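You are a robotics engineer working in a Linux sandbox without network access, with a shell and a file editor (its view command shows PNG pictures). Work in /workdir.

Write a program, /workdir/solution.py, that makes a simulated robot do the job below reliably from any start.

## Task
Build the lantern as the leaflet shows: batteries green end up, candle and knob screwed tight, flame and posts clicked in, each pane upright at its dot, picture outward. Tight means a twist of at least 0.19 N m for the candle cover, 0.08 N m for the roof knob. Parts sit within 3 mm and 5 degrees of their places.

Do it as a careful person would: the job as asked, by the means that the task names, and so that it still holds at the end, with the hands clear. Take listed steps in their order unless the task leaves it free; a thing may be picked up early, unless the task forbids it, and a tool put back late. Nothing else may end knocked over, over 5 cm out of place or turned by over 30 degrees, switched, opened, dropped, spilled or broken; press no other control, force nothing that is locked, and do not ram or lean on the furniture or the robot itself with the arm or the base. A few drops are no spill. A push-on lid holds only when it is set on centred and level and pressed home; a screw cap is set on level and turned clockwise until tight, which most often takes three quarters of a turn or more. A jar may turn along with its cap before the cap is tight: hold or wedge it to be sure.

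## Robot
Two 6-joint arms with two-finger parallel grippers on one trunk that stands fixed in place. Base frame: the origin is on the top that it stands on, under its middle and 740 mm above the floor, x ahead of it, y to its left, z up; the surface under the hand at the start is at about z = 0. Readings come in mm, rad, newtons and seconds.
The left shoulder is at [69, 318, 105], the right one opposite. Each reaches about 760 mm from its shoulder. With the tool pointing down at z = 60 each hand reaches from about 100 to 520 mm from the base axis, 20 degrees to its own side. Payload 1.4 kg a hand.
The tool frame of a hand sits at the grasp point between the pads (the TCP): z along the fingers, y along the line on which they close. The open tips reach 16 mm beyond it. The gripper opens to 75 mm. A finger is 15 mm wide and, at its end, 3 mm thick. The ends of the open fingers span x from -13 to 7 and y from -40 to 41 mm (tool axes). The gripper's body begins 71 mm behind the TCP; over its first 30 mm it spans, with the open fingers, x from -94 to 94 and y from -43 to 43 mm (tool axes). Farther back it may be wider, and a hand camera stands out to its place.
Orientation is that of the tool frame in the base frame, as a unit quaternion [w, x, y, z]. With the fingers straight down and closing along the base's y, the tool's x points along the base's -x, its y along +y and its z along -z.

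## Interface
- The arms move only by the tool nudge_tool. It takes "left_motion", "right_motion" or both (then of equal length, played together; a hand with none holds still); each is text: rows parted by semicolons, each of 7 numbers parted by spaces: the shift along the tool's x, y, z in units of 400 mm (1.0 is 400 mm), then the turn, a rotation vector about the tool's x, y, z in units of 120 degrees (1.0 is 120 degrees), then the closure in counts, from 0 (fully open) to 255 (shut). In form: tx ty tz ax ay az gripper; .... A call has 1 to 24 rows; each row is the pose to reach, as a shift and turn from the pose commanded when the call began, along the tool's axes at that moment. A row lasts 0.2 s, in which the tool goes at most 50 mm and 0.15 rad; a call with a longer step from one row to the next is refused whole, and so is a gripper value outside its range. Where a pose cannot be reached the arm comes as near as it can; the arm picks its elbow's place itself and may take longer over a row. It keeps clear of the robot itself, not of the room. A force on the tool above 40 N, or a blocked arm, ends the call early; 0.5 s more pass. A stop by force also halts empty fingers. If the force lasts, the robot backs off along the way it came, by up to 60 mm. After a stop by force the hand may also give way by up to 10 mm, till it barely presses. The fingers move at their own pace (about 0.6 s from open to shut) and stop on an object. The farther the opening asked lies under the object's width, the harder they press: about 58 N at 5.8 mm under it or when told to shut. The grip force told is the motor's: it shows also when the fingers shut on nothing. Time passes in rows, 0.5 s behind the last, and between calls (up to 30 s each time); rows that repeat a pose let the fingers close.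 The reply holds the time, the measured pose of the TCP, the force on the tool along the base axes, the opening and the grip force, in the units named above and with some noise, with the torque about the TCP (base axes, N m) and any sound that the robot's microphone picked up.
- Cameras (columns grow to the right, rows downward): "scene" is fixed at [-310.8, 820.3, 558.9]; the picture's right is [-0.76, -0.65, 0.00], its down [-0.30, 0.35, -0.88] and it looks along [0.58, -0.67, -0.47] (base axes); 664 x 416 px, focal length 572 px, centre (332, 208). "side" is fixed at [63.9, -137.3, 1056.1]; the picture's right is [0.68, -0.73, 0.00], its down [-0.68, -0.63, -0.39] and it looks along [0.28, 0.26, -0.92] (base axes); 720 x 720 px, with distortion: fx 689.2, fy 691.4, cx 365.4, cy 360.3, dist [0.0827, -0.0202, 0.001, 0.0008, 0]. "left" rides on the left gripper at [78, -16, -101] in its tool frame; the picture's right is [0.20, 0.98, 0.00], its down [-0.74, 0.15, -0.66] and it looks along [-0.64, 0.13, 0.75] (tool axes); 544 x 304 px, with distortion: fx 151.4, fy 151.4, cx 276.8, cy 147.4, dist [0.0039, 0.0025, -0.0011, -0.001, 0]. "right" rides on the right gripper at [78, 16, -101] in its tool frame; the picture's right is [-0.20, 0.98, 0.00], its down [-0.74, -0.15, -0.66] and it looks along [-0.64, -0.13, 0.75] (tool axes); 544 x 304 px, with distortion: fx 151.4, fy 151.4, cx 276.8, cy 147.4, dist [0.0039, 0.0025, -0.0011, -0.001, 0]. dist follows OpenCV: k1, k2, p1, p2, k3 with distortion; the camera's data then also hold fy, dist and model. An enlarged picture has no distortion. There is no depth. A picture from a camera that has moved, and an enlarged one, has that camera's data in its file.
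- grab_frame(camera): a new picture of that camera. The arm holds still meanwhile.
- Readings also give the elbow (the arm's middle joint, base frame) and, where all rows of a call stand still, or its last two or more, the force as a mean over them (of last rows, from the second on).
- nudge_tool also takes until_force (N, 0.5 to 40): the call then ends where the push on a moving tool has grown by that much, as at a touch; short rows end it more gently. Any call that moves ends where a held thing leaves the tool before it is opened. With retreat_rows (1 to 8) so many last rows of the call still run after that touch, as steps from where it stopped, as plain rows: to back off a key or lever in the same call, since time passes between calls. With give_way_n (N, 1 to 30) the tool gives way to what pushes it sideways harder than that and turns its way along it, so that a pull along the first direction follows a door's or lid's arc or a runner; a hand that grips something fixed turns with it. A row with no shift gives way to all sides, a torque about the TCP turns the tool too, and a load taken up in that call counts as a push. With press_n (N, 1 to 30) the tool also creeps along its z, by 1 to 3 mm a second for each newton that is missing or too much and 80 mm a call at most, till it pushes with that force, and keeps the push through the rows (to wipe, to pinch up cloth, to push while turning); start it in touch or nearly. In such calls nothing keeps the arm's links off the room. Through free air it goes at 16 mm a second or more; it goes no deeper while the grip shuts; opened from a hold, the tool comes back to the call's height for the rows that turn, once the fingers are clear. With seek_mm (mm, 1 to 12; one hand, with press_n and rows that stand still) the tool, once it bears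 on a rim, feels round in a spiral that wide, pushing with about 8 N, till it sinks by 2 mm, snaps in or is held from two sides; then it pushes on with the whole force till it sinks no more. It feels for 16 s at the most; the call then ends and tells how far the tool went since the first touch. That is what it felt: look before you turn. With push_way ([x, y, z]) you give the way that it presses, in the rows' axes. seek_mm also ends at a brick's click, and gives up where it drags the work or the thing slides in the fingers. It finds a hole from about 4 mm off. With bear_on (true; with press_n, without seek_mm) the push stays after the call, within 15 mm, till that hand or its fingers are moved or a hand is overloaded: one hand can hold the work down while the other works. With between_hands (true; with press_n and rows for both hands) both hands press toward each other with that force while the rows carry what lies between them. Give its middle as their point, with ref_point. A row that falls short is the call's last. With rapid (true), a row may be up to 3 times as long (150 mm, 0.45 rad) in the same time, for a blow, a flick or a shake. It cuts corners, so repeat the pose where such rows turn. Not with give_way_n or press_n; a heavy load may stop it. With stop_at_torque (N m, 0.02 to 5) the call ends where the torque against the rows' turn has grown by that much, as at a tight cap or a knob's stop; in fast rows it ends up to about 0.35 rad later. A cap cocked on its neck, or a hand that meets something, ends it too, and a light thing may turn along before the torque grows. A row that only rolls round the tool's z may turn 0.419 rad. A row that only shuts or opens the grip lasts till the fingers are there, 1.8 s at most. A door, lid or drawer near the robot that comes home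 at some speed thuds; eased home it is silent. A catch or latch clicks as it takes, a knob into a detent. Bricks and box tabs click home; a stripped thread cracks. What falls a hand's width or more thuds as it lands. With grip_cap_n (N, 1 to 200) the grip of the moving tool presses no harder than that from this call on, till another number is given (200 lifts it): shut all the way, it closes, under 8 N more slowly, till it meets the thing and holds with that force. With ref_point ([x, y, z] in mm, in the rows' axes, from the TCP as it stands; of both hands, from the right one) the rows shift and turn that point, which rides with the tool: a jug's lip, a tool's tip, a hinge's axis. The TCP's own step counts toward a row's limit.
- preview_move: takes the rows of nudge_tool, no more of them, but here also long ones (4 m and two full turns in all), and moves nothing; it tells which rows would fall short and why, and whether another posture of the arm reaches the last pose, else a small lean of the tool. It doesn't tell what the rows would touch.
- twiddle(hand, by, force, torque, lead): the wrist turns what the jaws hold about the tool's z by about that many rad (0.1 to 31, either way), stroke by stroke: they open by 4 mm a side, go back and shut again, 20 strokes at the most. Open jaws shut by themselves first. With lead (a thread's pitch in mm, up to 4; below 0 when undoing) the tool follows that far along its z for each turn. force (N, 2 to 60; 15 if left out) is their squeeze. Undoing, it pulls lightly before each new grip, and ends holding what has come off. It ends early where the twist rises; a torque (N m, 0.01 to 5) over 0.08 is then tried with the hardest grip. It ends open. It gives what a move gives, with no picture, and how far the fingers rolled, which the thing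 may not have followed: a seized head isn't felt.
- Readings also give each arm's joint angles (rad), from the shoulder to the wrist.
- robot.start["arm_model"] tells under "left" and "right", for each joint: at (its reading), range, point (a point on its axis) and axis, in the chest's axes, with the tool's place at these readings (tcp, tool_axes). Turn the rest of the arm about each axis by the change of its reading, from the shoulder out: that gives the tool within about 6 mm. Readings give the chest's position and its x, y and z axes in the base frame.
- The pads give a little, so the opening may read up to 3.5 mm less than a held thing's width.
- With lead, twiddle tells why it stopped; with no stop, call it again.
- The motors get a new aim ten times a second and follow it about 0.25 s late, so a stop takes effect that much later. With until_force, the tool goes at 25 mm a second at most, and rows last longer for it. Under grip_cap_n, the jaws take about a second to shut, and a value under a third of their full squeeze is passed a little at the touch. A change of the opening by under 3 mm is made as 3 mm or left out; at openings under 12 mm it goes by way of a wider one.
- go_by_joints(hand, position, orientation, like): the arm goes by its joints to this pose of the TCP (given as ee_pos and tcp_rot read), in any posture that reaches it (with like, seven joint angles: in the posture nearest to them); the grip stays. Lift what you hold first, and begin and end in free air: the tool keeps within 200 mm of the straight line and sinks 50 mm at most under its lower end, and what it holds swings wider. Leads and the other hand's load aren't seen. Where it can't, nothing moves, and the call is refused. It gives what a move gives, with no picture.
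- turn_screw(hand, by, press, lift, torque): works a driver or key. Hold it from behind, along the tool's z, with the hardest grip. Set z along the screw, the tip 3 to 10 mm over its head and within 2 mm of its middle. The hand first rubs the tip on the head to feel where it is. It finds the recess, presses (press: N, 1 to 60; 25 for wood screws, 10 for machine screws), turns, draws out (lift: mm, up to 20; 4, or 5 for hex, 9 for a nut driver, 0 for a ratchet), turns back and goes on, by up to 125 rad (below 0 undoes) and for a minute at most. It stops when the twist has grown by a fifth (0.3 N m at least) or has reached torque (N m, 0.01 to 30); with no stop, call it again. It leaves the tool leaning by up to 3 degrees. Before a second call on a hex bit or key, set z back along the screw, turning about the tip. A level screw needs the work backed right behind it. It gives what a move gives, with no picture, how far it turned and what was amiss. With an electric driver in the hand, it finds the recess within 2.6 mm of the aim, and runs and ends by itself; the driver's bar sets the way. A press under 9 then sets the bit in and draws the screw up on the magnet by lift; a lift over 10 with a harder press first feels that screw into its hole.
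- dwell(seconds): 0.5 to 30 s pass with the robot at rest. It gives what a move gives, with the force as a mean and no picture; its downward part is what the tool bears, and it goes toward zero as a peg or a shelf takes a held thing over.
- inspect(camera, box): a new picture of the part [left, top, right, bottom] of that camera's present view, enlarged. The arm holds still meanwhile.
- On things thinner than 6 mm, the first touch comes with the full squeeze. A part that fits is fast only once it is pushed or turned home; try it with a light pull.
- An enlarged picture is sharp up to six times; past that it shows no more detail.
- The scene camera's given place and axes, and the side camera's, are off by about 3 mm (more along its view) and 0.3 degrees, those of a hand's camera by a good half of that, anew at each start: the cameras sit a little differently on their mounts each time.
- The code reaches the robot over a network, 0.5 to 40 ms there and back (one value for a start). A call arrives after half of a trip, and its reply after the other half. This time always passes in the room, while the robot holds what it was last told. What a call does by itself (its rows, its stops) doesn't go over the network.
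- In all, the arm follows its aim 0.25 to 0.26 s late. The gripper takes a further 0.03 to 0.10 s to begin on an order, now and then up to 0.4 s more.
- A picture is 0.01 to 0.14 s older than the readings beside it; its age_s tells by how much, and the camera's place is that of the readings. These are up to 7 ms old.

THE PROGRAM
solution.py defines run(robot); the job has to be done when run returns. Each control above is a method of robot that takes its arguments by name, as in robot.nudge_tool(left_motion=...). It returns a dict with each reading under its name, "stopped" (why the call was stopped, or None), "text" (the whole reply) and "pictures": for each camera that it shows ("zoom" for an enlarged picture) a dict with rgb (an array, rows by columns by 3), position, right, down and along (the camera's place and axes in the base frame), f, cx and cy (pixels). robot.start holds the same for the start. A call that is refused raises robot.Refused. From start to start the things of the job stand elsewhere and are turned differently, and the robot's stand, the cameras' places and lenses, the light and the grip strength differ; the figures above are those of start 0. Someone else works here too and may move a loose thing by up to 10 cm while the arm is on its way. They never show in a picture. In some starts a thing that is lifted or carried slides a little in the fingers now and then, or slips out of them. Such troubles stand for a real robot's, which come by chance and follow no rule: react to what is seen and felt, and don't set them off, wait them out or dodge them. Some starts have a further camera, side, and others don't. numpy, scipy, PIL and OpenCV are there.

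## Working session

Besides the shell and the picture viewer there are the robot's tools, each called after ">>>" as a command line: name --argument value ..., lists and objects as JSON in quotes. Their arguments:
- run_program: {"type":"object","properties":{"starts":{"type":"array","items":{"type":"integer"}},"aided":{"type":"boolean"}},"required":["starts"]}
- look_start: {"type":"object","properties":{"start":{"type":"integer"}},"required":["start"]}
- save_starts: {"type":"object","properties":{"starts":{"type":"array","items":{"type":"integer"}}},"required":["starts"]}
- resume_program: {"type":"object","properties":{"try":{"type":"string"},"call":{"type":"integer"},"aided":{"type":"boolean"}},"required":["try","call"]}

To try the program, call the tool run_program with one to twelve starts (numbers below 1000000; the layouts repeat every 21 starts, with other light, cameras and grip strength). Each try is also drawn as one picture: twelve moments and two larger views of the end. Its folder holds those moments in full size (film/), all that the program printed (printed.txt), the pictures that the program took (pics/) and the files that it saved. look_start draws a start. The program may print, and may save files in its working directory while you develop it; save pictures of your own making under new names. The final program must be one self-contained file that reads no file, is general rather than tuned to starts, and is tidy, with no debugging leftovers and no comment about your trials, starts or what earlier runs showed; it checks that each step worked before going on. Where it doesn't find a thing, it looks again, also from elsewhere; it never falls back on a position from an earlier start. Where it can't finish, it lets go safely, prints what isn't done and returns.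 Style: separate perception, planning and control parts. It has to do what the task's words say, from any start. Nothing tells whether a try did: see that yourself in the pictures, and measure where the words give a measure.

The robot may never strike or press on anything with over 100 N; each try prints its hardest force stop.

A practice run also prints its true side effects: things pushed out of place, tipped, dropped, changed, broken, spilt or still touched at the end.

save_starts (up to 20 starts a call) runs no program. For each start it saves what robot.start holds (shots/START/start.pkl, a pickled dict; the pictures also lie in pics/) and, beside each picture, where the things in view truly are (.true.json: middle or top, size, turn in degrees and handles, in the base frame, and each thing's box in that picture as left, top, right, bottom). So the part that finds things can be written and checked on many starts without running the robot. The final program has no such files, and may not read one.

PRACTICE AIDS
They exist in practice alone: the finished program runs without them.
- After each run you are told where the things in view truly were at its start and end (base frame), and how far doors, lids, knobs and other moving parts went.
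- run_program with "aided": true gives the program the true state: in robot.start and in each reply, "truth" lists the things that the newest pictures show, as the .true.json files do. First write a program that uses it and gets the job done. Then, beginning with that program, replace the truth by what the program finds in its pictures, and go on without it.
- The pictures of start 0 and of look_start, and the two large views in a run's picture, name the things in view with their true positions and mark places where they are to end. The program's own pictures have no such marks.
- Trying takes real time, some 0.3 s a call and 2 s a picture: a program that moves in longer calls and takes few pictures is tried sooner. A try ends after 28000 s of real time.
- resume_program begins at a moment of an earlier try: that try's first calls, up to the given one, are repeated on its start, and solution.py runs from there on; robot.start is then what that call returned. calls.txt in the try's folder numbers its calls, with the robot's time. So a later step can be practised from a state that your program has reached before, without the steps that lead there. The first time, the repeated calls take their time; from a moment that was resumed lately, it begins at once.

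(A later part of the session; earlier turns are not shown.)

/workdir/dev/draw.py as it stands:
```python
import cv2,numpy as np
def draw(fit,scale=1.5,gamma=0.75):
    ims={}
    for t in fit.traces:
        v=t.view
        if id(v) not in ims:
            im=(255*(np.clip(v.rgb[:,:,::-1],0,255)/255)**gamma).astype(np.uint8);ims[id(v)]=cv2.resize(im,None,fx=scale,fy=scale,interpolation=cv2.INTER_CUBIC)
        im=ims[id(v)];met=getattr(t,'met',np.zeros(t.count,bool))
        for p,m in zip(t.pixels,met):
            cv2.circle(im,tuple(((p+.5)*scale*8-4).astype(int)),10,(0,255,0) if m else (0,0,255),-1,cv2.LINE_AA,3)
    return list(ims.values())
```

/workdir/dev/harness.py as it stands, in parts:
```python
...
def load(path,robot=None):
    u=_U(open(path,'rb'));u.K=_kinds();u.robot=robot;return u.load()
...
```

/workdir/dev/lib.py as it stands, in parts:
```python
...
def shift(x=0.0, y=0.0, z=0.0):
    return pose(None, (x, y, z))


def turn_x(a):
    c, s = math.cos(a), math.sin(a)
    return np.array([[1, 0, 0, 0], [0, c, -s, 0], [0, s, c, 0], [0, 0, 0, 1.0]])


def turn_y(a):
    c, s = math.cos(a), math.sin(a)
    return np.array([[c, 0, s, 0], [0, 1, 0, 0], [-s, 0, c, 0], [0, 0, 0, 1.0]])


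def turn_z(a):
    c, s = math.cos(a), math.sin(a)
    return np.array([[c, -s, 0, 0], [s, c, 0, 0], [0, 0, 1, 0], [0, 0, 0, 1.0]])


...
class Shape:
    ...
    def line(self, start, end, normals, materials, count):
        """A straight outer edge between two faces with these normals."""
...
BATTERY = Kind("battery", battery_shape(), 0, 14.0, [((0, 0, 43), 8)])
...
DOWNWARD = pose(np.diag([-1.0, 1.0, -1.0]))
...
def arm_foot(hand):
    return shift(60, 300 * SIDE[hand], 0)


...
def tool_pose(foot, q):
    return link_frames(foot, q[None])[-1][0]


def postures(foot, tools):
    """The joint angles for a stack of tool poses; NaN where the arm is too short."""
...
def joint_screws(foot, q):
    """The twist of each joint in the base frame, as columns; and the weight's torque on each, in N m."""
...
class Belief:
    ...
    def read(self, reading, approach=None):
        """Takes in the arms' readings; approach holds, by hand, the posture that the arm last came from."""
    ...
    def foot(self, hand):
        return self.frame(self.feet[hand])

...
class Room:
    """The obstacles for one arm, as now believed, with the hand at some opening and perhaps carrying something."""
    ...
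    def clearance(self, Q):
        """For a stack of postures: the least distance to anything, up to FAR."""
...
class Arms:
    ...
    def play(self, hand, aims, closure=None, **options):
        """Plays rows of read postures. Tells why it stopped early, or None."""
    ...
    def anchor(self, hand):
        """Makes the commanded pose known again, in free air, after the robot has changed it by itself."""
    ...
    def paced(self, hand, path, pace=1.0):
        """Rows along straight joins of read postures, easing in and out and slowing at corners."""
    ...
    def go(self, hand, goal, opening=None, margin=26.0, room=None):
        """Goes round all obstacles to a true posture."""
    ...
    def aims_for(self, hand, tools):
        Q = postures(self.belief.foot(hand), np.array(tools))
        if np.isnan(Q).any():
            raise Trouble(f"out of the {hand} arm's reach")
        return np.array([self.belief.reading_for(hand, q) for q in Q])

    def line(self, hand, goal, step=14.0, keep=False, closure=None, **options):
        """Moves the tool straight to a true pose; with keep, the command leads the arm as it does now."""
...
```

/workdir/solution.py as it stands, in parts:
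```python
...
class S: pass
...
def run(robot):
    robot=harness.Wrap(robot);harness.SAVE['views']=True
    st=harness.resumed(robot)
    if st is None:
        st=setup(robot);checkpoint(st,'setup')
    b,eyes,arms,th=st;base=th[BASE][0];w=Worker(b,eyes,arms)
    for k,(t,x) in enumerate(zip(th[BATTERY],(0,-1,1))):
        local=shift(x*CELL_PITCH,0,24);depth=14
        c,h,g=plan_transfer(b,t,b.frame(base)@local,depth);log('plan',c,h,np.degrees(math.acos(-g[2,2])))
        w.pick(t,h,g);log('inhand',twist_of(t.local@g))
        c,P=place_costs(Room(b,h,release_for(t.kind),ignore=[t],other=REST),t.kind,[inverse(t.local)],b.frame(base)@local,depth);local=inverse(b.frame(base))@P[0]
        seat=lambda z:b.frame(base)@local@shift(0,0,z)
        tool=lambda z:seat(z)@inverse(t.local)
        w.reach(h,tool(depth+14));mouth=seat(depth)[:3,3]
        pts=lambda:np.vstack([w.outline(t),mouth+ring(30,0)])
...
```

```bash
cd /workdir && cat > dev/lg <<'E'
#!/bin/bash
# last run's log
d=$(ls -d /workdir/runs/* | tail -1); sed 's/  */ /g; s/nudge_tool //' $d/log.txt | cut -c1-${1:-230}
E
chmod +x dev/lg; dev/lg 420
```

```text
RESUMED 011_start0 45
plan 0.05640739019224295 right 42.0
 c46 t56.2 right rows7 pos [276.7, -220.5, 100.1] F [1.4, -1.5, -0.8] M [0.04, -0.06, 0.05] w 31.7 0.1 
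 v0047_001 right f529 battery:0.95 n [60] chi 1.6
 c48 t57.4 right rows3 pos [276.4, -221.6, 68.6] F [0.4, -0.2, 1.5] M [-0.02, 0.05, 0.01] w 31.7 0.1 
 v0049_002 right f522 battery:0.87 n [61] chi 1.3
 c50 t58.5 right rows2 pos [276.5, -222.8, 53.3] F [0.7, 1.0, 2.2] M [-0.06, 0.11, -0.02] w 31.7 0.1 
 v0051_003 right f522 battery:0.97 n [61] chi 0.9
 c52 t59.5 right rows1 pos [276.2, -222.7, 52.9] F [-0.6, 0.5, 0.6] M [-0.03, 0.01, -0.01] w 13.0 58.3 
 c53 t60.8 right rows4 pos [273.7, -223.0, 96.3] F [0.3, -0.3, -3.0] M [0.0, -0.04, 0.02] w 13.0 57.7 
 v0054_004 right f525 battery:0.95 n [40] chi 0.4
inhand [ 0.12 -0.04 1.31 0. -0.01 0. ]
 c55 t63.8 right rows12 pos [215.6, 147.3, 107.1] F [-2.3, -5.8, -2.1] M [0.02, 0.0, 0.01] w 13.0 58.0 
 v0056_005 right f413 battery:0.93 base:0.93 n [40, 169] chi 1.3
 right [ 0.13 -2.7 13.42 -0.2 0.22] doubt [0.34 0.67 0.34]
 c57 t68.3 left rows18 pos [59.1, 130.9, 203.0] F [-0.5, 1.4, -3.1] M [0.05, -0.02, 0.05] w 75.0 0.1 
 v0058_006 left f693 battery:0.94 base:0.93 n [31, 152] chi 8.0
 left [ 0.4 -3.49 13.77 -0.21 0.66] doubt [0.33 0.35 0.34]
 v0059_007 scene f3396 battery:0.94 base:1.00 n [33, 32] chi 1.6
 scene [ 0.36 -3.63 13.72 -0.25 0.97] doubt [0.27 0.3 0.27]
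 side [ 0.36 -3.63 13.72 -0.25 0.97] doubt [0.27 0.3 0.27]
 c60 t69.2 right rows1 pos [216.4, 149.7, 99.6] F [0.0, 0.2, 1.5] M [-0.03, -0.03, 0.02] w 13.0 57.5 
 v0061_008 right f442 battery:0.93 base:0.92 n [40, 157] chi 1.2
 right [-0.42 -0.87 6.26 -0.05 0.31] doubt [0.21 0.35 0.2 ]
 v0062_009 left f726 battery:1.00 base:0.95 n [31, 151] chi 3.1
 left [-0.31 -1.33 6.48 -0.09 0.45] doubt [0.18 0.21 0.16]
 c63 t70.3 right rows2 pos [216.6, 149.8, 96.0] F [-0.2, -0.8, 0.7] M [-0.07, 0.04, -0.01] w 13.0 57.7 
down 2 [-0.3 -1.46 3.38 -0.08 0.38]
 c64 t71.3 right rows2 pos [217.1, 149.7, 94.4] F [-0.3, -0.5, 0.1] M [-0.01, -0.02, -0.02] w 13.0 58.2 
down -1 [-0.24 -1.38 1.26 -0.08 0.38]
 c65 t72.2 right rows2 pos [217.8, 150.4, 91.8] F [-0.1, -0.2, 0.0] M [-0.01, -0.02, -0.03] w 13.0 57.6 
down -4 [-0.26 0.01 -1.04 -0.12 0.01]
 c66 t73.1 right rows2 pos [217.6, 150.2, 87.2] F [2.3, 4.2, 1.4] M [-0.06, -0.02, -0.02] w 13.0 57.8 
down -7 [-0.16 -0.75 -5.88 -0.15 0.23]
 c67 t74.1 right rows2 pos [217.7, 150.4, 84.5] F [0.0, 0.1, 1.0] M [-0.05, 0.01, -0.01] w 13.0 57.8 
down -10 [-0.21 -0.34 -8.41 -0.15 0.23]
 c68 t75.0 right rows2 pos [218.3, 149.7, 82.5] F [0.3, 0.3, 0.4] M [0.01, -0.01, -0.03] w 13.0 57.9 
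down -13 [ -0.05 -0.66 -10.45 -0.14 0.17]
 c69 t76.0 right rows2 pos [218.4, 149.6, 80.0] F [0.7, -0.4, 1.2] M [-0.05, 0.01, -0.06] w 13.0 57.9 
down -16 [ -0.05 -0.66 -12.91 -0.12 0.05]
 c70 t77.1 right rows3 pos [218.3, 150.7, 79.0] F [-0.5, -0.8, 1.8] M [-0.04, 0.02, 0.03] w 13.0 58.2 
down -19 [ -0.23 0.78 -13.18 -0.08 -0.34]
 v0071_010 right f553 battery:1.00 base:0.87 n [23, 150] chi 0.8
 right [ -0.28 0.59 -14.19 -0.01 -0.12] doubt [0.26 0.48 0.31]
 v0072_011 left f884 battery:1.00 base:0.90 n [15, 133] chi 1.3
 left [ -0.24 0.45 -14.14 -0.01 -0.15] doubt [0.21 0.2 0.26]
 v0073_012 scene f3419 base:1.00 n [5, 28] chi 0.4
 scene [ -0.24 0.43 -14.17 0.07 0.04] doubt [0.2 0.2 0.25]
 side [ -0.24 0.43 -14.17 0.07 0.04] doubt [0.2 0.2 0.25]
[([221.0, 151.0, 49.0], 0, [24.0, 75.0]), ([339.0, 188.0, 25.0], 0, [0.0, 51.0]), ([167.0, 41.0, 25.0], 0, [0.0, 51.0])] [([221.0, 150.0, 19.0], 0, [0.0, 38.0])]
 c74 t78.2 right rows1 pos [217.7, 149.1, 74.7] F [0.7, -0.2, 0.4] M [-0.01, -0.01, -0.01] w 22.9 0.1 
 c75 t79.4 right rows3 pos [217.2, 147.6, 105.6] F [0.1, -0.7, -2.8] M [0.08, -0.04, 0.02] w 22.9 0.0 
 v0076_013 right f550 battery:0.89 base:0.90 n [44, 153] chi 1.2
 right [ -0.08 0.01 -14.29 -0.38 0.42] doubt [0.2 0.33 0.35]
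 v0077_014 left f884 battery:0.90 base:0.88 n [41, 139] chi 0.5
 left [ -0.12 0.15 -14.29 -0.3 0.29] doubt [0.17 0.16 0.18]
 side [ -0.12 0.15 -14.29 -0.3 0.29] doubt [0.17 0.16 0.18]
[([221.0, 151.0, 49.0], 0, [24.0, 75.0]), ([339.0, 188.0, 25.0], 0, [0.0, 51.0]), ([167.0, 41.0, 25.0], 0, [0.0, 51.0])] [([221.0, 150.0, 19.0], 0, [0.0, 38.0])]
=== CP 77 t79 real27 cpu1 battery
plan 0.877503705958281 left 0.0
 c78 t83.5 right rows17 pos [264.7, -298.7, 327.5] F [-0.1, 1.3, 1.5] M [0.01, -0.03, 0.0] w 22.9 0.1 
 c79 t86.5 left rows12 pos [334.0, 187.0, 97.8] F [-5.1, 0.7, -1.6] M [-0.01, -0.05, 0.05] w 32.2 0.1 
 v0080_015 left f825 battery:0.88 n [58] chi 0.5
 c81 t87.7 left rows3 pos [335.2, 188.2, 68.7] F [-1.1, -0.1, 0.9] M [0.02, 0.02, 0.03] w 32.2 0.0 
 v0082_016 left f699 battery:0.93 n [58] chi 0.8
 c83 t88.7 left rows2 pos [335.5, 187.6, 52.8] F [-0.2, -0.6, 0.9] M [0.03, -0.01, 0.06] w 32.2 0.1 
 v0084_017 left f634 battery:0.93 n [59] chi 0.1
 c85 t89.7 left rows1 pos [335.6, 187.2, 51.7] F [2.1, -0.8, 0.0] M [0.01, 0.02, 0.02] w 12.6 58.2 
 c86 t91.0 left rows4 pos [335.3, 187.5, 94.7] F [-0.4, 0.6, -2.1] M [0.0, -0.06, -0.02] w 12.6 57.8 
 v0087_018 left f634 battery:1.00 n [32] chi 0.3
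inhand [-0.11 0.01 1.57 0. -0.01 -0. ]
 c88 t96.5 left rows24 pos [245.9, 154.8, 146.3] F [1.9, -0.6, 1.8] M [0.04, 0.03, 0.04] w 12.5 58.0 
 c89 t97.4 left rows2 pos [224.3, 164.7, 108.4] F [1.3, -0.5, 1.5] M [0.02, -0.01, -0.05] w 12.5 58.0 
 v0090_019 left f509 battery:0.35 base:0.94 n [26, 141] chi 0.4
 left [-0.11 0.91 15.01 -0.41 -0.01] doubt [0.29 0.5 0.72]
 c91 t101.4 right rows16 pos [363.5, 145.7, 149.9] F [-0.8, 0.1, -0.3] M [-0.03, 0.07, -0.02] w 22.9 0.0 
 v0092_020 right f408 battery:0.79 base:0.88 n [42, 80] chi 3.8
 right [-0.14 0.51 15.99 -0.53 -0.17] doubt [0.29 0.36 0.27]
 v0093_021 scene f3445 battery:0.84 base:0.94 n [19, 69] chi 1.0
 scene [-0.24 0.4 16.03 -0.53 -0.16] doubt [0.27 0.34 0.23]
 v0094_022 side f4147 battery:0.63 base:0.91 n [19, 167] chi 2.1
 side [-0.11 0.28 16.06 -0.56 -0.02] doubt [0.22 0.31 0.22]
 c95 t102.4 left rows1 pos [224.6, 165.4, 98.3] F [-0.4, -1.4, 1.3] M [0.03, 0.04, 0.07] w 12.5 57.9 
 v0096_023 left f519 battery:0.27 base:0.95 n [22, 139] chi 1.3
 left [-0.5 1.01 5.66 0.02 -0.35] doubt [0.2 0.27 0.32]
 v0097_024 right f438 battery:0.84 base:0.89 n [43, 81] chi 0.4
 right [-0.51 0.99 5.77 -0.02 -0.39] doubt [0.2 0.23 0.2 ]
 c98 t103.3 left rows1 pos [224.5, 165.7, 94.5] F [2.3, 0.1, 1.6] M [0.04, 0.02, -0.01] w 12.5 58.1 
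pre [-0.69 1.54 1.96 0.07 -0.44]
 c99 t121.4 left rows3 {'press_n': 10, 'seek_mm': 4, 'push_way': [-0.005751477503405895, -0.006747374101659707, 0.999960695952226]} pos [225.7, 165.6, 77.9] F [-0.8, 1.2, 12.0] M [0.23, 0.09, -0.03] w 12.5 58.2 the left tool went since the first touch: [0.1, -0.2, 0.0]
seek [ 0.78 -0.97 -14.99 -0.2 1.79]
 v0100_025 left f573 base:0.95 n [6, 132] chi 1.6
 left [ 0.19 -1.27 -14.56 -0.25 1.68] doubt [0.32 0.39 0.87]
 v0101_026 right f455 battery:0.96 base:0.91 n [26, 87] chi 0.8
 right [ 0.17 -1.34 -14.35 -0.31 1.59] doubt [0.26 0.25 0.31]
 v0102_027 scene f3396 battery:0.75 base:0.94 n [12, 72] chi 0.5
 scene [ 0.16 -1.37 -14.32 -0.31 1.54] doubt [0.24 0.24 0.26]
 v0103_028 side f4147 base:0.92 n [5, 165] chi 0.5
 side [ 0.14 -1.36 -14.32 -0.26 1.63] doubt [0.23 0.24 0.25]
[([221.0, 151.0, 49.0], 0, [24.0, 75.0]), ([225.0, 166.0, 49.0], 1, [24.0, 75.0]), ([167.0, 41.0, 25.0], 0, [0.0, 51.0])] [([221.0, 150.0, 19.0], 0, [0.0, 38.0])]
 c104 t122.9 left rows1 pos [224.4, 169.7, 66.6] F [-3.3, 0.3, -1.9] M [0.02, 0.05, 0.05] w 22.6 0.1 
 c105 t124.0 left rows3 pos [225.5, 173.4, 88.7] F [-0.6, -0.6, -2.1] M [-0.02, -0.05, 0.0] w 22.6 0.2 
 v0106_029 left f581 battery:0.72 base:0.96 n [29, 144] chi 2.6
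 left [ 0.07 -0.07 -14.36 0.2 -0.66] doubt [0.19 0.3 0.8 ]
 v0107_030 right f455 battery:0.93 base:0.92 n [40, 90] chi 1.6
 right [ -0.03 -0.21 -14.17 0.19 -0.96] doubt [0.18 0.18 0.19]
 v0108_031 side f4147 battery:0.72 base:0.91 n [36, 171] chi 0.7
 side [ 0. -0.26 -14.16 0.21 -0.78] doubt [0.15 0.17 0.18]
[([221.0, 151.0, 49.0], 0, [24.0, 75.0]), ([225.0, 166.0, 49.0], 0, [24.0, 75.0]), ([167.0, 41.0, 25.0], 0, [0.0, 51.0])] [([221.0, 150.0, 19.0], 0, [0.0, 38.0])]
 c109 t125.0 go_by_joints left rows1 pos [225.3, 173.0, 88.6] F [0.2, 0.0, -0.8] M [-0.01, 0.02, 0.01] w 22.6 0.0 
=== CP 109 t125 real82 cpu3 battery
plan 0.24648678255406176 left 0.0
 c110 t128.8 right rows16 pos [263.4, -299.7, 325.4] F [0.0, 2.1, -0.4] M [-0.03, -0.06, -0.01] w 22.9 0.2 
 c111 t133.8 left rows22 pos [160.0, 41.4, 98.4] F [-1.6, 4.5, -2.0] M [-0.03, -0.05, 0.02] w 31.4 0.0 
 v0112_032 left f833 battery:0.88 n [58] chi 0.6
 c113 t135.0 left rows3 pos [158.5, 39.9, 69.8] F [-1.1, 2.4, -0.1] M [0.02, 0.03, 0.0] w 31.4 0.1 
 v0114_033 left f693 battery:0.91 n [58] chi 1.6
 c115 t136.0 left rows2 pos [158.0, 38.2, 54.8] F [0.2, 0.9, 0.3] M [0.03, 0.01, -0.02] w 31.4 0.1 
 v0116_034 left f629 battery:0.93 n [58] chi 0.7
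 c117 t137.0 left rows1 pos [158.4, 38.4, 54.0] F [0.3, 0.9, 0.9] M [-0.01, -0.02, 0.0] w 12.8 57.6 
 c118 t138.3 left rows4 pos [158.0, 39.7, 96.6] F [-0.8, 1.3, -2.0] M [-0.01, -0.02, -0.01] w 12.8 57.8 
 v0119_035 left f624 battery:1.00 n [33] chi 0.2
inhand [ 0.85 0.03 1.53 0. -0. -0. ]
 c120 t140.7 left rows8 pos [209.5, 133.2, 103.1] F [-1.1, 2.7, -2.4] M [-0.03, -0.02, -0.06] w 12.8 58.2 
 v0121_036 left f506 battery:0.71 base:0.99 n [28, 131] chi 4.2
 left [ 1.23 -0.66 12. -0.07 0.08] doubt [0.24 0.46 0.63]
 c122 t144.8 right rows17 pos [404.3, 94.7, 173.9] F [-2.3, -1.8, -0.2] M [-0.01, -0.01, -0.04] w 22.9 0.1 
 v0123_037 right f573 battery:0.68 base:0.89 n [37, 132] chi 2.6
 right [ 0.42 0.23 12.32 -0.1 0.08] doubt [0.25 0.3 0.32]
 scene [ 0.42 0.23 12.32 -0.1 0.08] doubt [0.25 0.3 0.32]
 side [ 0.42 0.23 12.32 -0.1 0.08] doubt [0.25 0.3 0.32]
 c124 t145.7 left rows1 pos [209.0, 133.6, 95.7] F [2.1, -1.9, 1.1] M [0.02, 0.01, -0.01] w 12.8 57.9 
 v0125_038 left f525 battery:0.88 base:0.99 n [24, 129] chi 1.8
 left [ 0.03 -0.91 5.24 -0.15 0.12] doubt [0.19 0.3 0.36]
 v0126_039 right f596 battery:0.68 base:0.88 n [37, 128] chi 3.4
 right [-0.26 -0.78 5.26 -0.01 0.09] doubt [0.18 0.23 0.27]
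 c127 t146.5 left rows1 pos [209.1, 135.5, 91.4] F [0.7, -1.1, -0.1] M [0.02, 0.05, 0.02] w 12.8 58.0 
pre [-2.05 -1.12 0.91 0.18 0.22]
 c128 t163.9 left rows3 {'press_n': 10, 'seek_mm': 4, 'push_way': [0.0008428054452502961, 0.003599172003853985, 0.9999931677965945]} pos [208.5, 134.8, 88.4] F [-0.6, -0.5, 11.1] M [0.11, 0.08, 0.0] w 12.8 58.1 the left tool went since the first touch: [0.1, -0.1, 0.0]
seek [-1.65 0.41 -1.62 0.03 -1.23]
 v0129_040 left f546 battery:0.78 base:0.98 n [18, 124] chi 0.6
 left [-1.39 -0.22 -1.48 0.08 -1.13] doubt [0.27 0.38 0.85]
 v0130_041 right f636 battery:0.77 base:0.84 n [35, 116] chi 2.8
 right [-1.69 -0.08 -0.58 -0.37 -1.27] doubt [0.25 0.27 0.32]
 scene [-1.69 -0.08 -0.58 -0.37 -1.27] doubt [0.25 0.27 0.32]
 side [-1.69 -0.08 -0.58 -0.37 -1.27] doubt [0.25 0.27 0.32]
[([221.0, 151.0, 49.0], 0, [24.0, 75.0]), ([225.0, 166.0, 49.0], 0, [24.0, 75.0]), ([217.0, 136.0, 63.0], 1, [38.0, 89.0])] [([221.0, 150.0, 19.0], 0, [0.0, 38.0])]
 c131 t165.0 left rows1 pos [207.9, 132.4, 79.5] F [-1.6, -0.3, 2.5] M [0.05, 0.02, 0.05] w 22.8 0.0 
 c132 t166.2 left rows3 pos [207.5, 130.2, 100.8] F [-3.3, 2.8, -2.2] M [-0.02, -0.06, 0.03] w 22.8 0.1 
 v0133_042 left f634 battery:0.28 base:0.88 n [32, 136] chi 2.2
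 left [ -0. -0. -14. 0. -0.] doubt [0.41 0.41 1. ]
 v0134_043 right f715 battery:0.23 base:0.72 n [44, 108] chi 0.4
 right [ -0. 0. -14. 0. -0.] doubt [0.41 0.41 1. ]
 side [ -0. 0. -14. 0. -0.] doubt [0.41 0.41 1. ]
[([221.0, 151.0, 49.0], 0, [24.0, 75.0]), ([225.0, 166.0, 49.0], 0, [24.0, 75.0]), ([216.0, 123.0, 56.0], 31, [30.0, 83.0])] [([221.0, 150.0, 19.0], 0, [0.0, 38.0])]
 c135 t167.1 go_by_joints left rows1 pos [207.8, 129.5, 101.2] F [-0.5, 0.3, -0.3] M [0.02, -0.02, -0.02] w 22.8 0.0 
=== CP 135 t167 real121 cpu4 battery
```

```bash
cd /workdir && cp solution.py dev/exp_batt.py && python3 - <<'E'
s=open('/workdir/solution.py').read()
i=s.index("    for k,(t,x) in enumerate(zip(th[BATTERY]")
s=s[:i]+'''    h='right';import pickle;D=[]
    for (x,y),R in(((400,-260),DOWNWARD),((400,-260),turn_y(-.7)@DOWNWARD),((380,-300),turn_x(.6)@turn_y(-.3)@DOWNWARD),((200,-330),turn_z(.7)@turn_x(-.5)@DOWNWARD)):
        T=shift(x,y,0)@R@shift(0,0,-16)
        arms.go(h,postures(b.foot(h),shift(0,0,30)@T)[0],0.)
        for z in(8,-6,-12,-20,-30,-45,-30,-12,30):
            s=arms.play(h,arms.paced(h,[arms.aim[h],arms.aims_for(h,[shift(0,0,z)@T])[0]],.3)[:]+[arms.aims_for(h,[shift(0,0,z)@T])[0]]*3)
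            r=arms.reply;D.append((arms.aim[h].copy(),b.q[h].copy(),r.get(h+'_mean force'),r[h+'_force'],r[h+'_ft_torque'],z))
            if s: arms.line(h,shift(0,0,40)@T);arms.anchor(h);break
    pickle.dump(D,open('stiff.pkl','wb'))
'''
open('/workdir/solution.py','w').write(s)
E
```

```text
(no output)
```

>>> resume_program --try "011_start0" --call 45

```text
start 0: the program ran to its end; ended at 118 s after 38 calls; force stops 1, the hardest at 48 N; side effects: none; picture: runs/014_start0/film.png
truly, at the start (base frame, mm): lantern base middle [221.0, 150.0, 19.0], turned -102.0 degrees; battery middle [282.0, -222.0, 25.0], turned -90.0 degrees; battery middle [339.0, 188.0, 25.0], turned -105.0 degrees; battery middle [167.0, 41.0, 25.0], turned -52.0 degrees; giraffe pane middle [173.0, 376.0, 60.0], turned -118.0 degrees; fish pane middle [304.0, 443.0, 60.0], turned -118.0 degrees; flower pane middle [234.0, 480.0, 60.0], turned -118.0 degrees; butterfly pane middle [248.0, 337.0, 60.0], turned -118.0 degrees; top frame middle [469.0, -102.0, 22.0], turned -74.0 degrees; lantern roof middle [475.0, 148.0, 35.0], turned -83.0 degrees; candle cover middle [103.0, -57.0, 31.0], turned -174.0 degrees; flame tip middle [330.0, -76.0, 6.0], turned 18.0 degrees; lantern post middle [463.0, 445.0, 71.0], turned -114.0 degrees; lantern post middle [443.0, 397.0, 71.0], turned -114.0 degrees; lantern post middle [422.0, 350.0, 71.0], turned -114.0 degrees; lantern post middle [401.0, 302.0, 71.0], turned -114.0 degrees
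truly, at the end (base frame, mm): lantern base middle [221.0, 150.0, 19.0], turned -102.0 degrees; battery middle [282.0, -222.0, 25.0], turned -90.0 degrees; battery middle [339.0, 188.0, 25.0], turned -105.0 degrees; battery middle [167.0, 41.0, 25.0], turned -52.0 degrees; giraffe pane middle [173.0, 376.0, 60.0], turned -118.0 degrees; fish pane middle [304.0, 443.0, 60.0], turned -118.0 degrees; flower pane middle [234.0, 480.0, 60.0], turned -118.0 degrees; butterfly pane middle [248.0, 337.0, 60.0], turned -118.0 degrees; top frame middle [469.0, -102.0, 22.0], turned -74.0 degrees; lantern roof middle [475.0, 148.0, 35.0], turned -83.0 degrees; candle cover middle [103.0, -57.0, 31.0], turned -174.0 degrees; flame tip middle [330.0, -76.0, 6.0], turned 18.0 degrees; lantern post middle [463.0, 445.0, 71.0], turned -114.0 degrees; lantern post middle [443.0, 397.0, 71.0], turned -114.0 degrees; lantern post middle [422.0, 350.0, 71.0], turned -114.0 degrees; lantern post middle [401.0, 302.0, 71.0], turned -114.0 degrees
```

```bash
cd /workdir/dev && ./lg | grep STOP; python3 - <<'E'
import pickle,glob
from lib import *
np.set_printoptions(precision=2,suppress=True,linewidth=200)
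D=pickle.load(open(sorted(glob.glob('/workdir/runs/*/stiff.pkl'))[-1],'rb'));h='right';X=[];Y=[]
for a,q,Fm,F,M,z in D:
    T=tool_pose(arm_foot(h),q);S=joint_screws(arm_foot(h),q)[0];F=np.array(Fm or F);tau=-(S[:3].T@F/1e3+S[3:].T@(np.array(M)+np.cross(T[:3,3]/1e3,F)))
    print(z,'F',F,'M',M,'d',((a-q)*1e3).round(),'tau',tau,'p',T[:3,3].round(1));X.append(a-q);Y.append(tau)
X,Y=np.array(X),np.array(Y);print((Y*Y).sum(0)/(X*Y).sum(0),(X*Y).sum(0)/(X*X).sum(0))
E
```

```text
 c61 t82.3 right rows6 pos [388.9, -259.0, 19.1] F [-3.5, 0.3, 3.7] M [-0.03, 0.11, -0.02] w 0.0 0.5 STOP stopped in row 4 (right hand): the force on the tool passed its limit at 48 N (the readings are from after the stop); the co
8 F [ 1.15 -0.24  0.59] M [0.0, 0.01, 0.01] d [-0.  8. -3.  2. -2. -0.] tau [ 0.12  0.27  0.46  0.24 -0.05  0.02] p [ 400.9 -257.8   26.4]
-6 F [-1.3  -0.29  2.16] M [0.04, -0.07, 0.03] d [-0. 14.  1. -6. -2.  2.] tau [ 0.01  0.65  0.08 -0.33  0.02  0.04] p [ 401.1 -257.8   15.6]
-12 F [ 0.   -0.41  5.65] M [0.0, 0.05, -0.01] d [ -0.  22.  12. -25.  -2.   3.] tau [ 0.15  1.77  1.07 -0.27 -0.03  0.  ] p [ 401.  -257.9   15.1]
-20 F [ 3.24  0.27 11.33] M [-0.06, 0.09, -0.04] d [ -0.  33.  28. -52.  -2.   3.] tau [ 0.08  3.86  3.24  0.27  0.01 -0.06] p [ 401.1 -257.8   14.8]
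-30 F [ 3.52 -0.38 16.27] M [-0.02, 0.19, 0.02] d [ -1.  48.  46. -84.  -2.   3.] tau [ 0.26  5.39  4.2   0.04 -0.02  0.02] p [ 401.2 -257.5   14.5]
-45 F [ 0.86 -0.85 22.56] M [-0.06, 0.12, 0.02] d [  -0.   81.   58. -119.   -2.    3.] tau [ 0.31  7.25  4.7  -0.73 -0.06  0.04] p [ 401.2 -257.8   13.4]
-30 F [-0.93 -0.35 13.19] M [0.03, 0.05, 0.0] d [ -1.  56.  32. -70.  -2.   3.] tau [ 0.08  4.13  2.31 -0.74  0.07  0.  ] p [ 400.8 -257.9   13.7]
-12 F [-4.53 -1.02  2.72] M [0.04, -0.06, 0.01] d [ -1.  29.   2. -15.  -2.   3.] tau [ 0.15  0.53 -0.88 -1.15 -0.04  0.05] p [ 400.8 -257.9   15. ]
30 F [-1.   -0.12 -1.43] M [-0.05, -0.02, 0.04] d [  1.  -1. -10.   6.  -2.   2.] tau [-0.04 -0.51 -0.58 -0.17 -0.06  0.05] p [ 399.4 -258.7   44.3]
8 F [ 0.07 -0.52  1.05] M [-0.02, 0.02, 0.01] d [-1.  2.  6. -5.  2.  3.] tau [ 0.17  0.31  0.33  0.11 -0.1   0.04] p [ 392.4 -257.1   26.6]
-6 F [-5.47 -0.43 10.52] M [0.02, 0.01, 0.01] d [  1.  24.  17. -39.   0.   3.] tau [-0.1   2.83  1.61  0.16 -0.03  0.01] p [ 391.6 -258.2   18.8]
-12 F [-10.06  -0.79  16.69] M [0.05, 0.1, -0.01] d [  2.  45.  21. -56.   0.   3.] tau [-0.14  4.28  1.99 -0.07 -0.04 -0.01] p [ 391.7 -258.9   18.5]
-20 F [-15.48  -1.35  23.14] M [0.03, 0.12, 0.0] d [  1.  72.  27. -83.   0.   5.] tau [-0.19  5.78  2.22 -0.37 -0.1   0.03] p [ 391.2 -259.1   17.3]
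-30 F [-3.5  0.3  3.7] M [-0.03, 0.11, -0.02] d [0. 0. 0. 0. 0. 0.] tau [-0.22  0.75 -0.06 -0.35  0.06 -0.01] p [ 388.9 -258.6   19. ]
8 F [-0.08 -0.07  1.37] M [0.01, 0.04, -0.01] d [-2.  6.  2. -4. -5.  1.] tau [ 0.03  0.34  0.23 -0.07  0.11 -0.06] p [ 376.9 -309.2   24.7]
-6 F [-0.83 -0.83  4.2 ] M [-0.05, 0.0, 0.01] d [  2.  17.   9. -23.   2.  -1.] tau [ 0.26  1.15  0.71 -0.13  0.22 -0.05] p [ 376.4 -309.2   16. ]
-12 F [-2.67 -1.62  7.41] M [-0.09, 0.04, 0.04] d [  3.  28.  15. -42.   9.  -5.] tau [ 0.49  1.9   0.84 -0.51  0.33 -0.1 ] p [ 376.2 -308.3   15.3]
-20 F [-4.72 -4.31 12.12] M [0.0, 0.0, 0.05] d [ 10.  43.  22. -66.  23.  -9.] tau [ 1.35  3.12  1.45 -0.77  0.49 -0.13] p [ 375.5 -308.1   14.5]
-30 F [-6.22 -6.65 17.53] M [0.02, 0.16, 0.1] d [ 23.  60.  32. -97.  46. -15.] tau [ 2.05  4.41  2.17 -1.1   0.71 -0.27] p [ 375.6 -308.9   13.8]
-45 F [ -9.3  -11.22  24.72] M [0.09, 0.12, 0.16] d [  42.   84.   45. -143.   79.  -20.] tau [ 3.47  6.28  3.15 -1.43  0.99 -0.3 ] p [ 375.4 -310.2   12. ]
-30 F [-5.9  -8.45 15.87] M [0.12, 0.15, 0.08] d [ 38.  50.  27. -89.  74. -20.] tau [ 2.64  4.    2.13 -0.9   0.5  -0.23] p [ 375.6 -309.6   13.3]
-12 F [-2.27 -3.46  6.27] M [0.09, 0.13, -0.02] d [ 16.  20.  12. -39.  32. -22.] tau [ 1.13  1.51  0.79 -0.43  0.14 -0.16] p [ 375.8 -308.3   15.1]
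30 F [-0.64  0.17 -1.9 ] M [0.07, 0.0, -0.01] d [ 3. -6. -2. -1.  6.  1.] tau [-0.04 -0.6  -0.65 -0.14 -0.12  0.01] p [ 375.6 -308.4   43.5]
8 F [0.3 0.7 0.5] M [0.01, 0.0, 0.02] d [  -7.   86.  309. -152.   -2.  -13.] tau [-0.14  0.07  0.28  0.16  0.06  0.01] p [ 239.6 -291.8  110.7]
-6 F [0.2 0.9 1. ] M [0.0, -0.02, 0.03] d [  -9.  122.  354. -232.   -2.  -13.] tau [-0.19  0.15  0.44  0.19  0.04  0.02] p [ 239.6 -291.8  110.7]
-12 F [-1.2  0.2 -0.4] M [0.0, 0.01, 0.0] d [  -9.  140.  372. -268.   -2.  -13.] tau [-0.05 -0.06 -0.32 -0.23  0.12 -0.04] p [ 239.6 -291.8  110.7]
-20 F [0.6 0.5 0.6] M [0.03, 0.01, 0.0] d [  -9.  167.  396. -319.   -2.  -13.] tau [-0.08  0.09  0.34  0.2   0.02 -0.  ] p [ 239.6 -291.8  110.7]
-30 F [ 1.  -0.7  0.6] M [0.0, -0.01, 0.02] d [  -9.  206.  424. -386.   -2.  -13.] tau [ 0.11  0.09  0.29  0.14 -0.19  0.07] p [ 239.6 -291.8  110.7]
-45 F [ 0.6  0.2 -0.2] M [0.01, 0.02, -0.01] d [  -9.  274.  464. -494.   -2.  -13.] tau [-0.02 -0.04  0.06  0.12  0.03 -0.01] p [ 239.6 -291.8  110.7]
-30 F [ 0.05  0.08 -1.85] M [0.05, -0.03, 0.01] d [  -6.  215.  470. -445.   -2.  -10.] tau [-0.02 -0.2  -0.46  0.01  0.19 -0.07] p [ 236.6 -294.3  123.1]
-12 F [-0.38 -0.34 -1.4 ] M [0.02, -0.02, -0.01] d [  -5.  161.  484. -402.   -2.   -5.] tau [ 0.07 -0.14 -0.46 -0.13  0.09 -0.05] p [ 233.  -296.9  141. ]
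30 F [ 0.07 -0.14 -1.83] M [0.0, -0.04, -0.01] d [ -13.   70.  513. -344.   -3.  -14.] tau [ 0.03 -0.18 -0.47 -0.03  0.1  -0.05] p [ 222.8 -301.7  181.7]
[ 83.3   85.95 112.61  15.62  14.02  14.47] [68.78 10.37  0.51  0.44 10.49  7.06]
```

```bash
cd /workdir/dev && ./lg 700 | sed -n '18,19p;30,32p'; python3 - <<'E'
import pickle,glob,os
os.chdir('/tmp')
import sys;sys.path.insert(0,'/workdir/dev')
from lib import *
import harness
b,eyes,arms,th=harness.load('/workdir/runs/011_start0/cp/45.pkl')
D=pickle.load(open(sorted(glob.glob('/workdir/runs/*/stiff.pkl'))[-1],'rb'));h='right'
r=Room(b,h,0.)
for a,q,*_ in D[-9::2]: print(a,q,r.clearance(a+r.error),r.clearance(q+r.error))
E
```

```text
 c62 t83.7 right rows3 pos [390.9, -258.0, 50.1] F [-3.1, -1.8, -1.4] M [0.01, -0.07, 0.1] w 0.0 0.0 stops so far: 1, the hardest at 48 N
 c63 t84.4 go_by_joints right rows1 pos [391.0, -258.0, 50.1] F [0.1, 0.0, -0.3] M [0.0, 0.05, 0.02] w 0.0 0.1 stops so far: 1, the hardest at 48 N
 c74 t106.6 right rows22 pos [239.6, -291.5, 110.6] F [0.3, -1.7, -0.8] M [0.06, -0.02, 0.05] w 0.0 0.2 right hand out of reach, approached as far as the arm can: row 20 (row 20: the arm would meet the robot's body; short by 27.0 mm and 0.087 rad) | stops so far: 1, the hardest at 48 N
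 c75 t107.4 right rows7 pos [239.6, -291.8, 110.5] F [0.3, 0.7, 0.5] M [0.01, 0.0, 0.02] w 0.0 0.0 right hand out of reach, approached as far as the arm can: row 1 (row 1: the arm would meet the robot's body; short by 4.0 mm and 0.0 rad) | stops so far: 1, the hardest at 48 N
 c76 t108.1 right rows6 pos [239.6, -291.8, 110.5] F [0.2, 0.9, 1.0] M [0.0, -0.02, 0.03] w 0.0 0.0 right hand out of reach, approached as far as the arm can: row 1 (row 1: the arm would meet the robot's body; short by 4.0 mm and 0.0 rad) | stops so far: 1, the hardest at 48 N
[ 0.53 -0.51  2.7   0.85  0.48 -0.22] [ 0.54 -0.6   2.39  1.    0.48 -0.21] [-35.19] [-1.28]
[ 0.53 -0.46  2.76  0.73  0.48 -0.22] [ 0.54 -0.6   2.39  1.    0.48 -0.21] [-35.68] [-1.28]
[ 0.53 -0.39  2.81  0.61  0.48 -0.22] [ 0.54 -0.6   2.39  1.    0.48 -0.21] [-30.97] [-1.28]
[ 0.53 -0.39  2.81  0.61  0.48 -0.22] [ 0.54 -0.61  2.34  1.06  0.48 -0.21] [-30.97] [2.37]
[ 0.53 -0.55  2.62  0.96  0.48 -0.22] [ 0.54 -0.62  2.11  1.31  0.48 -0.21] [-23.86] [22.9]
```

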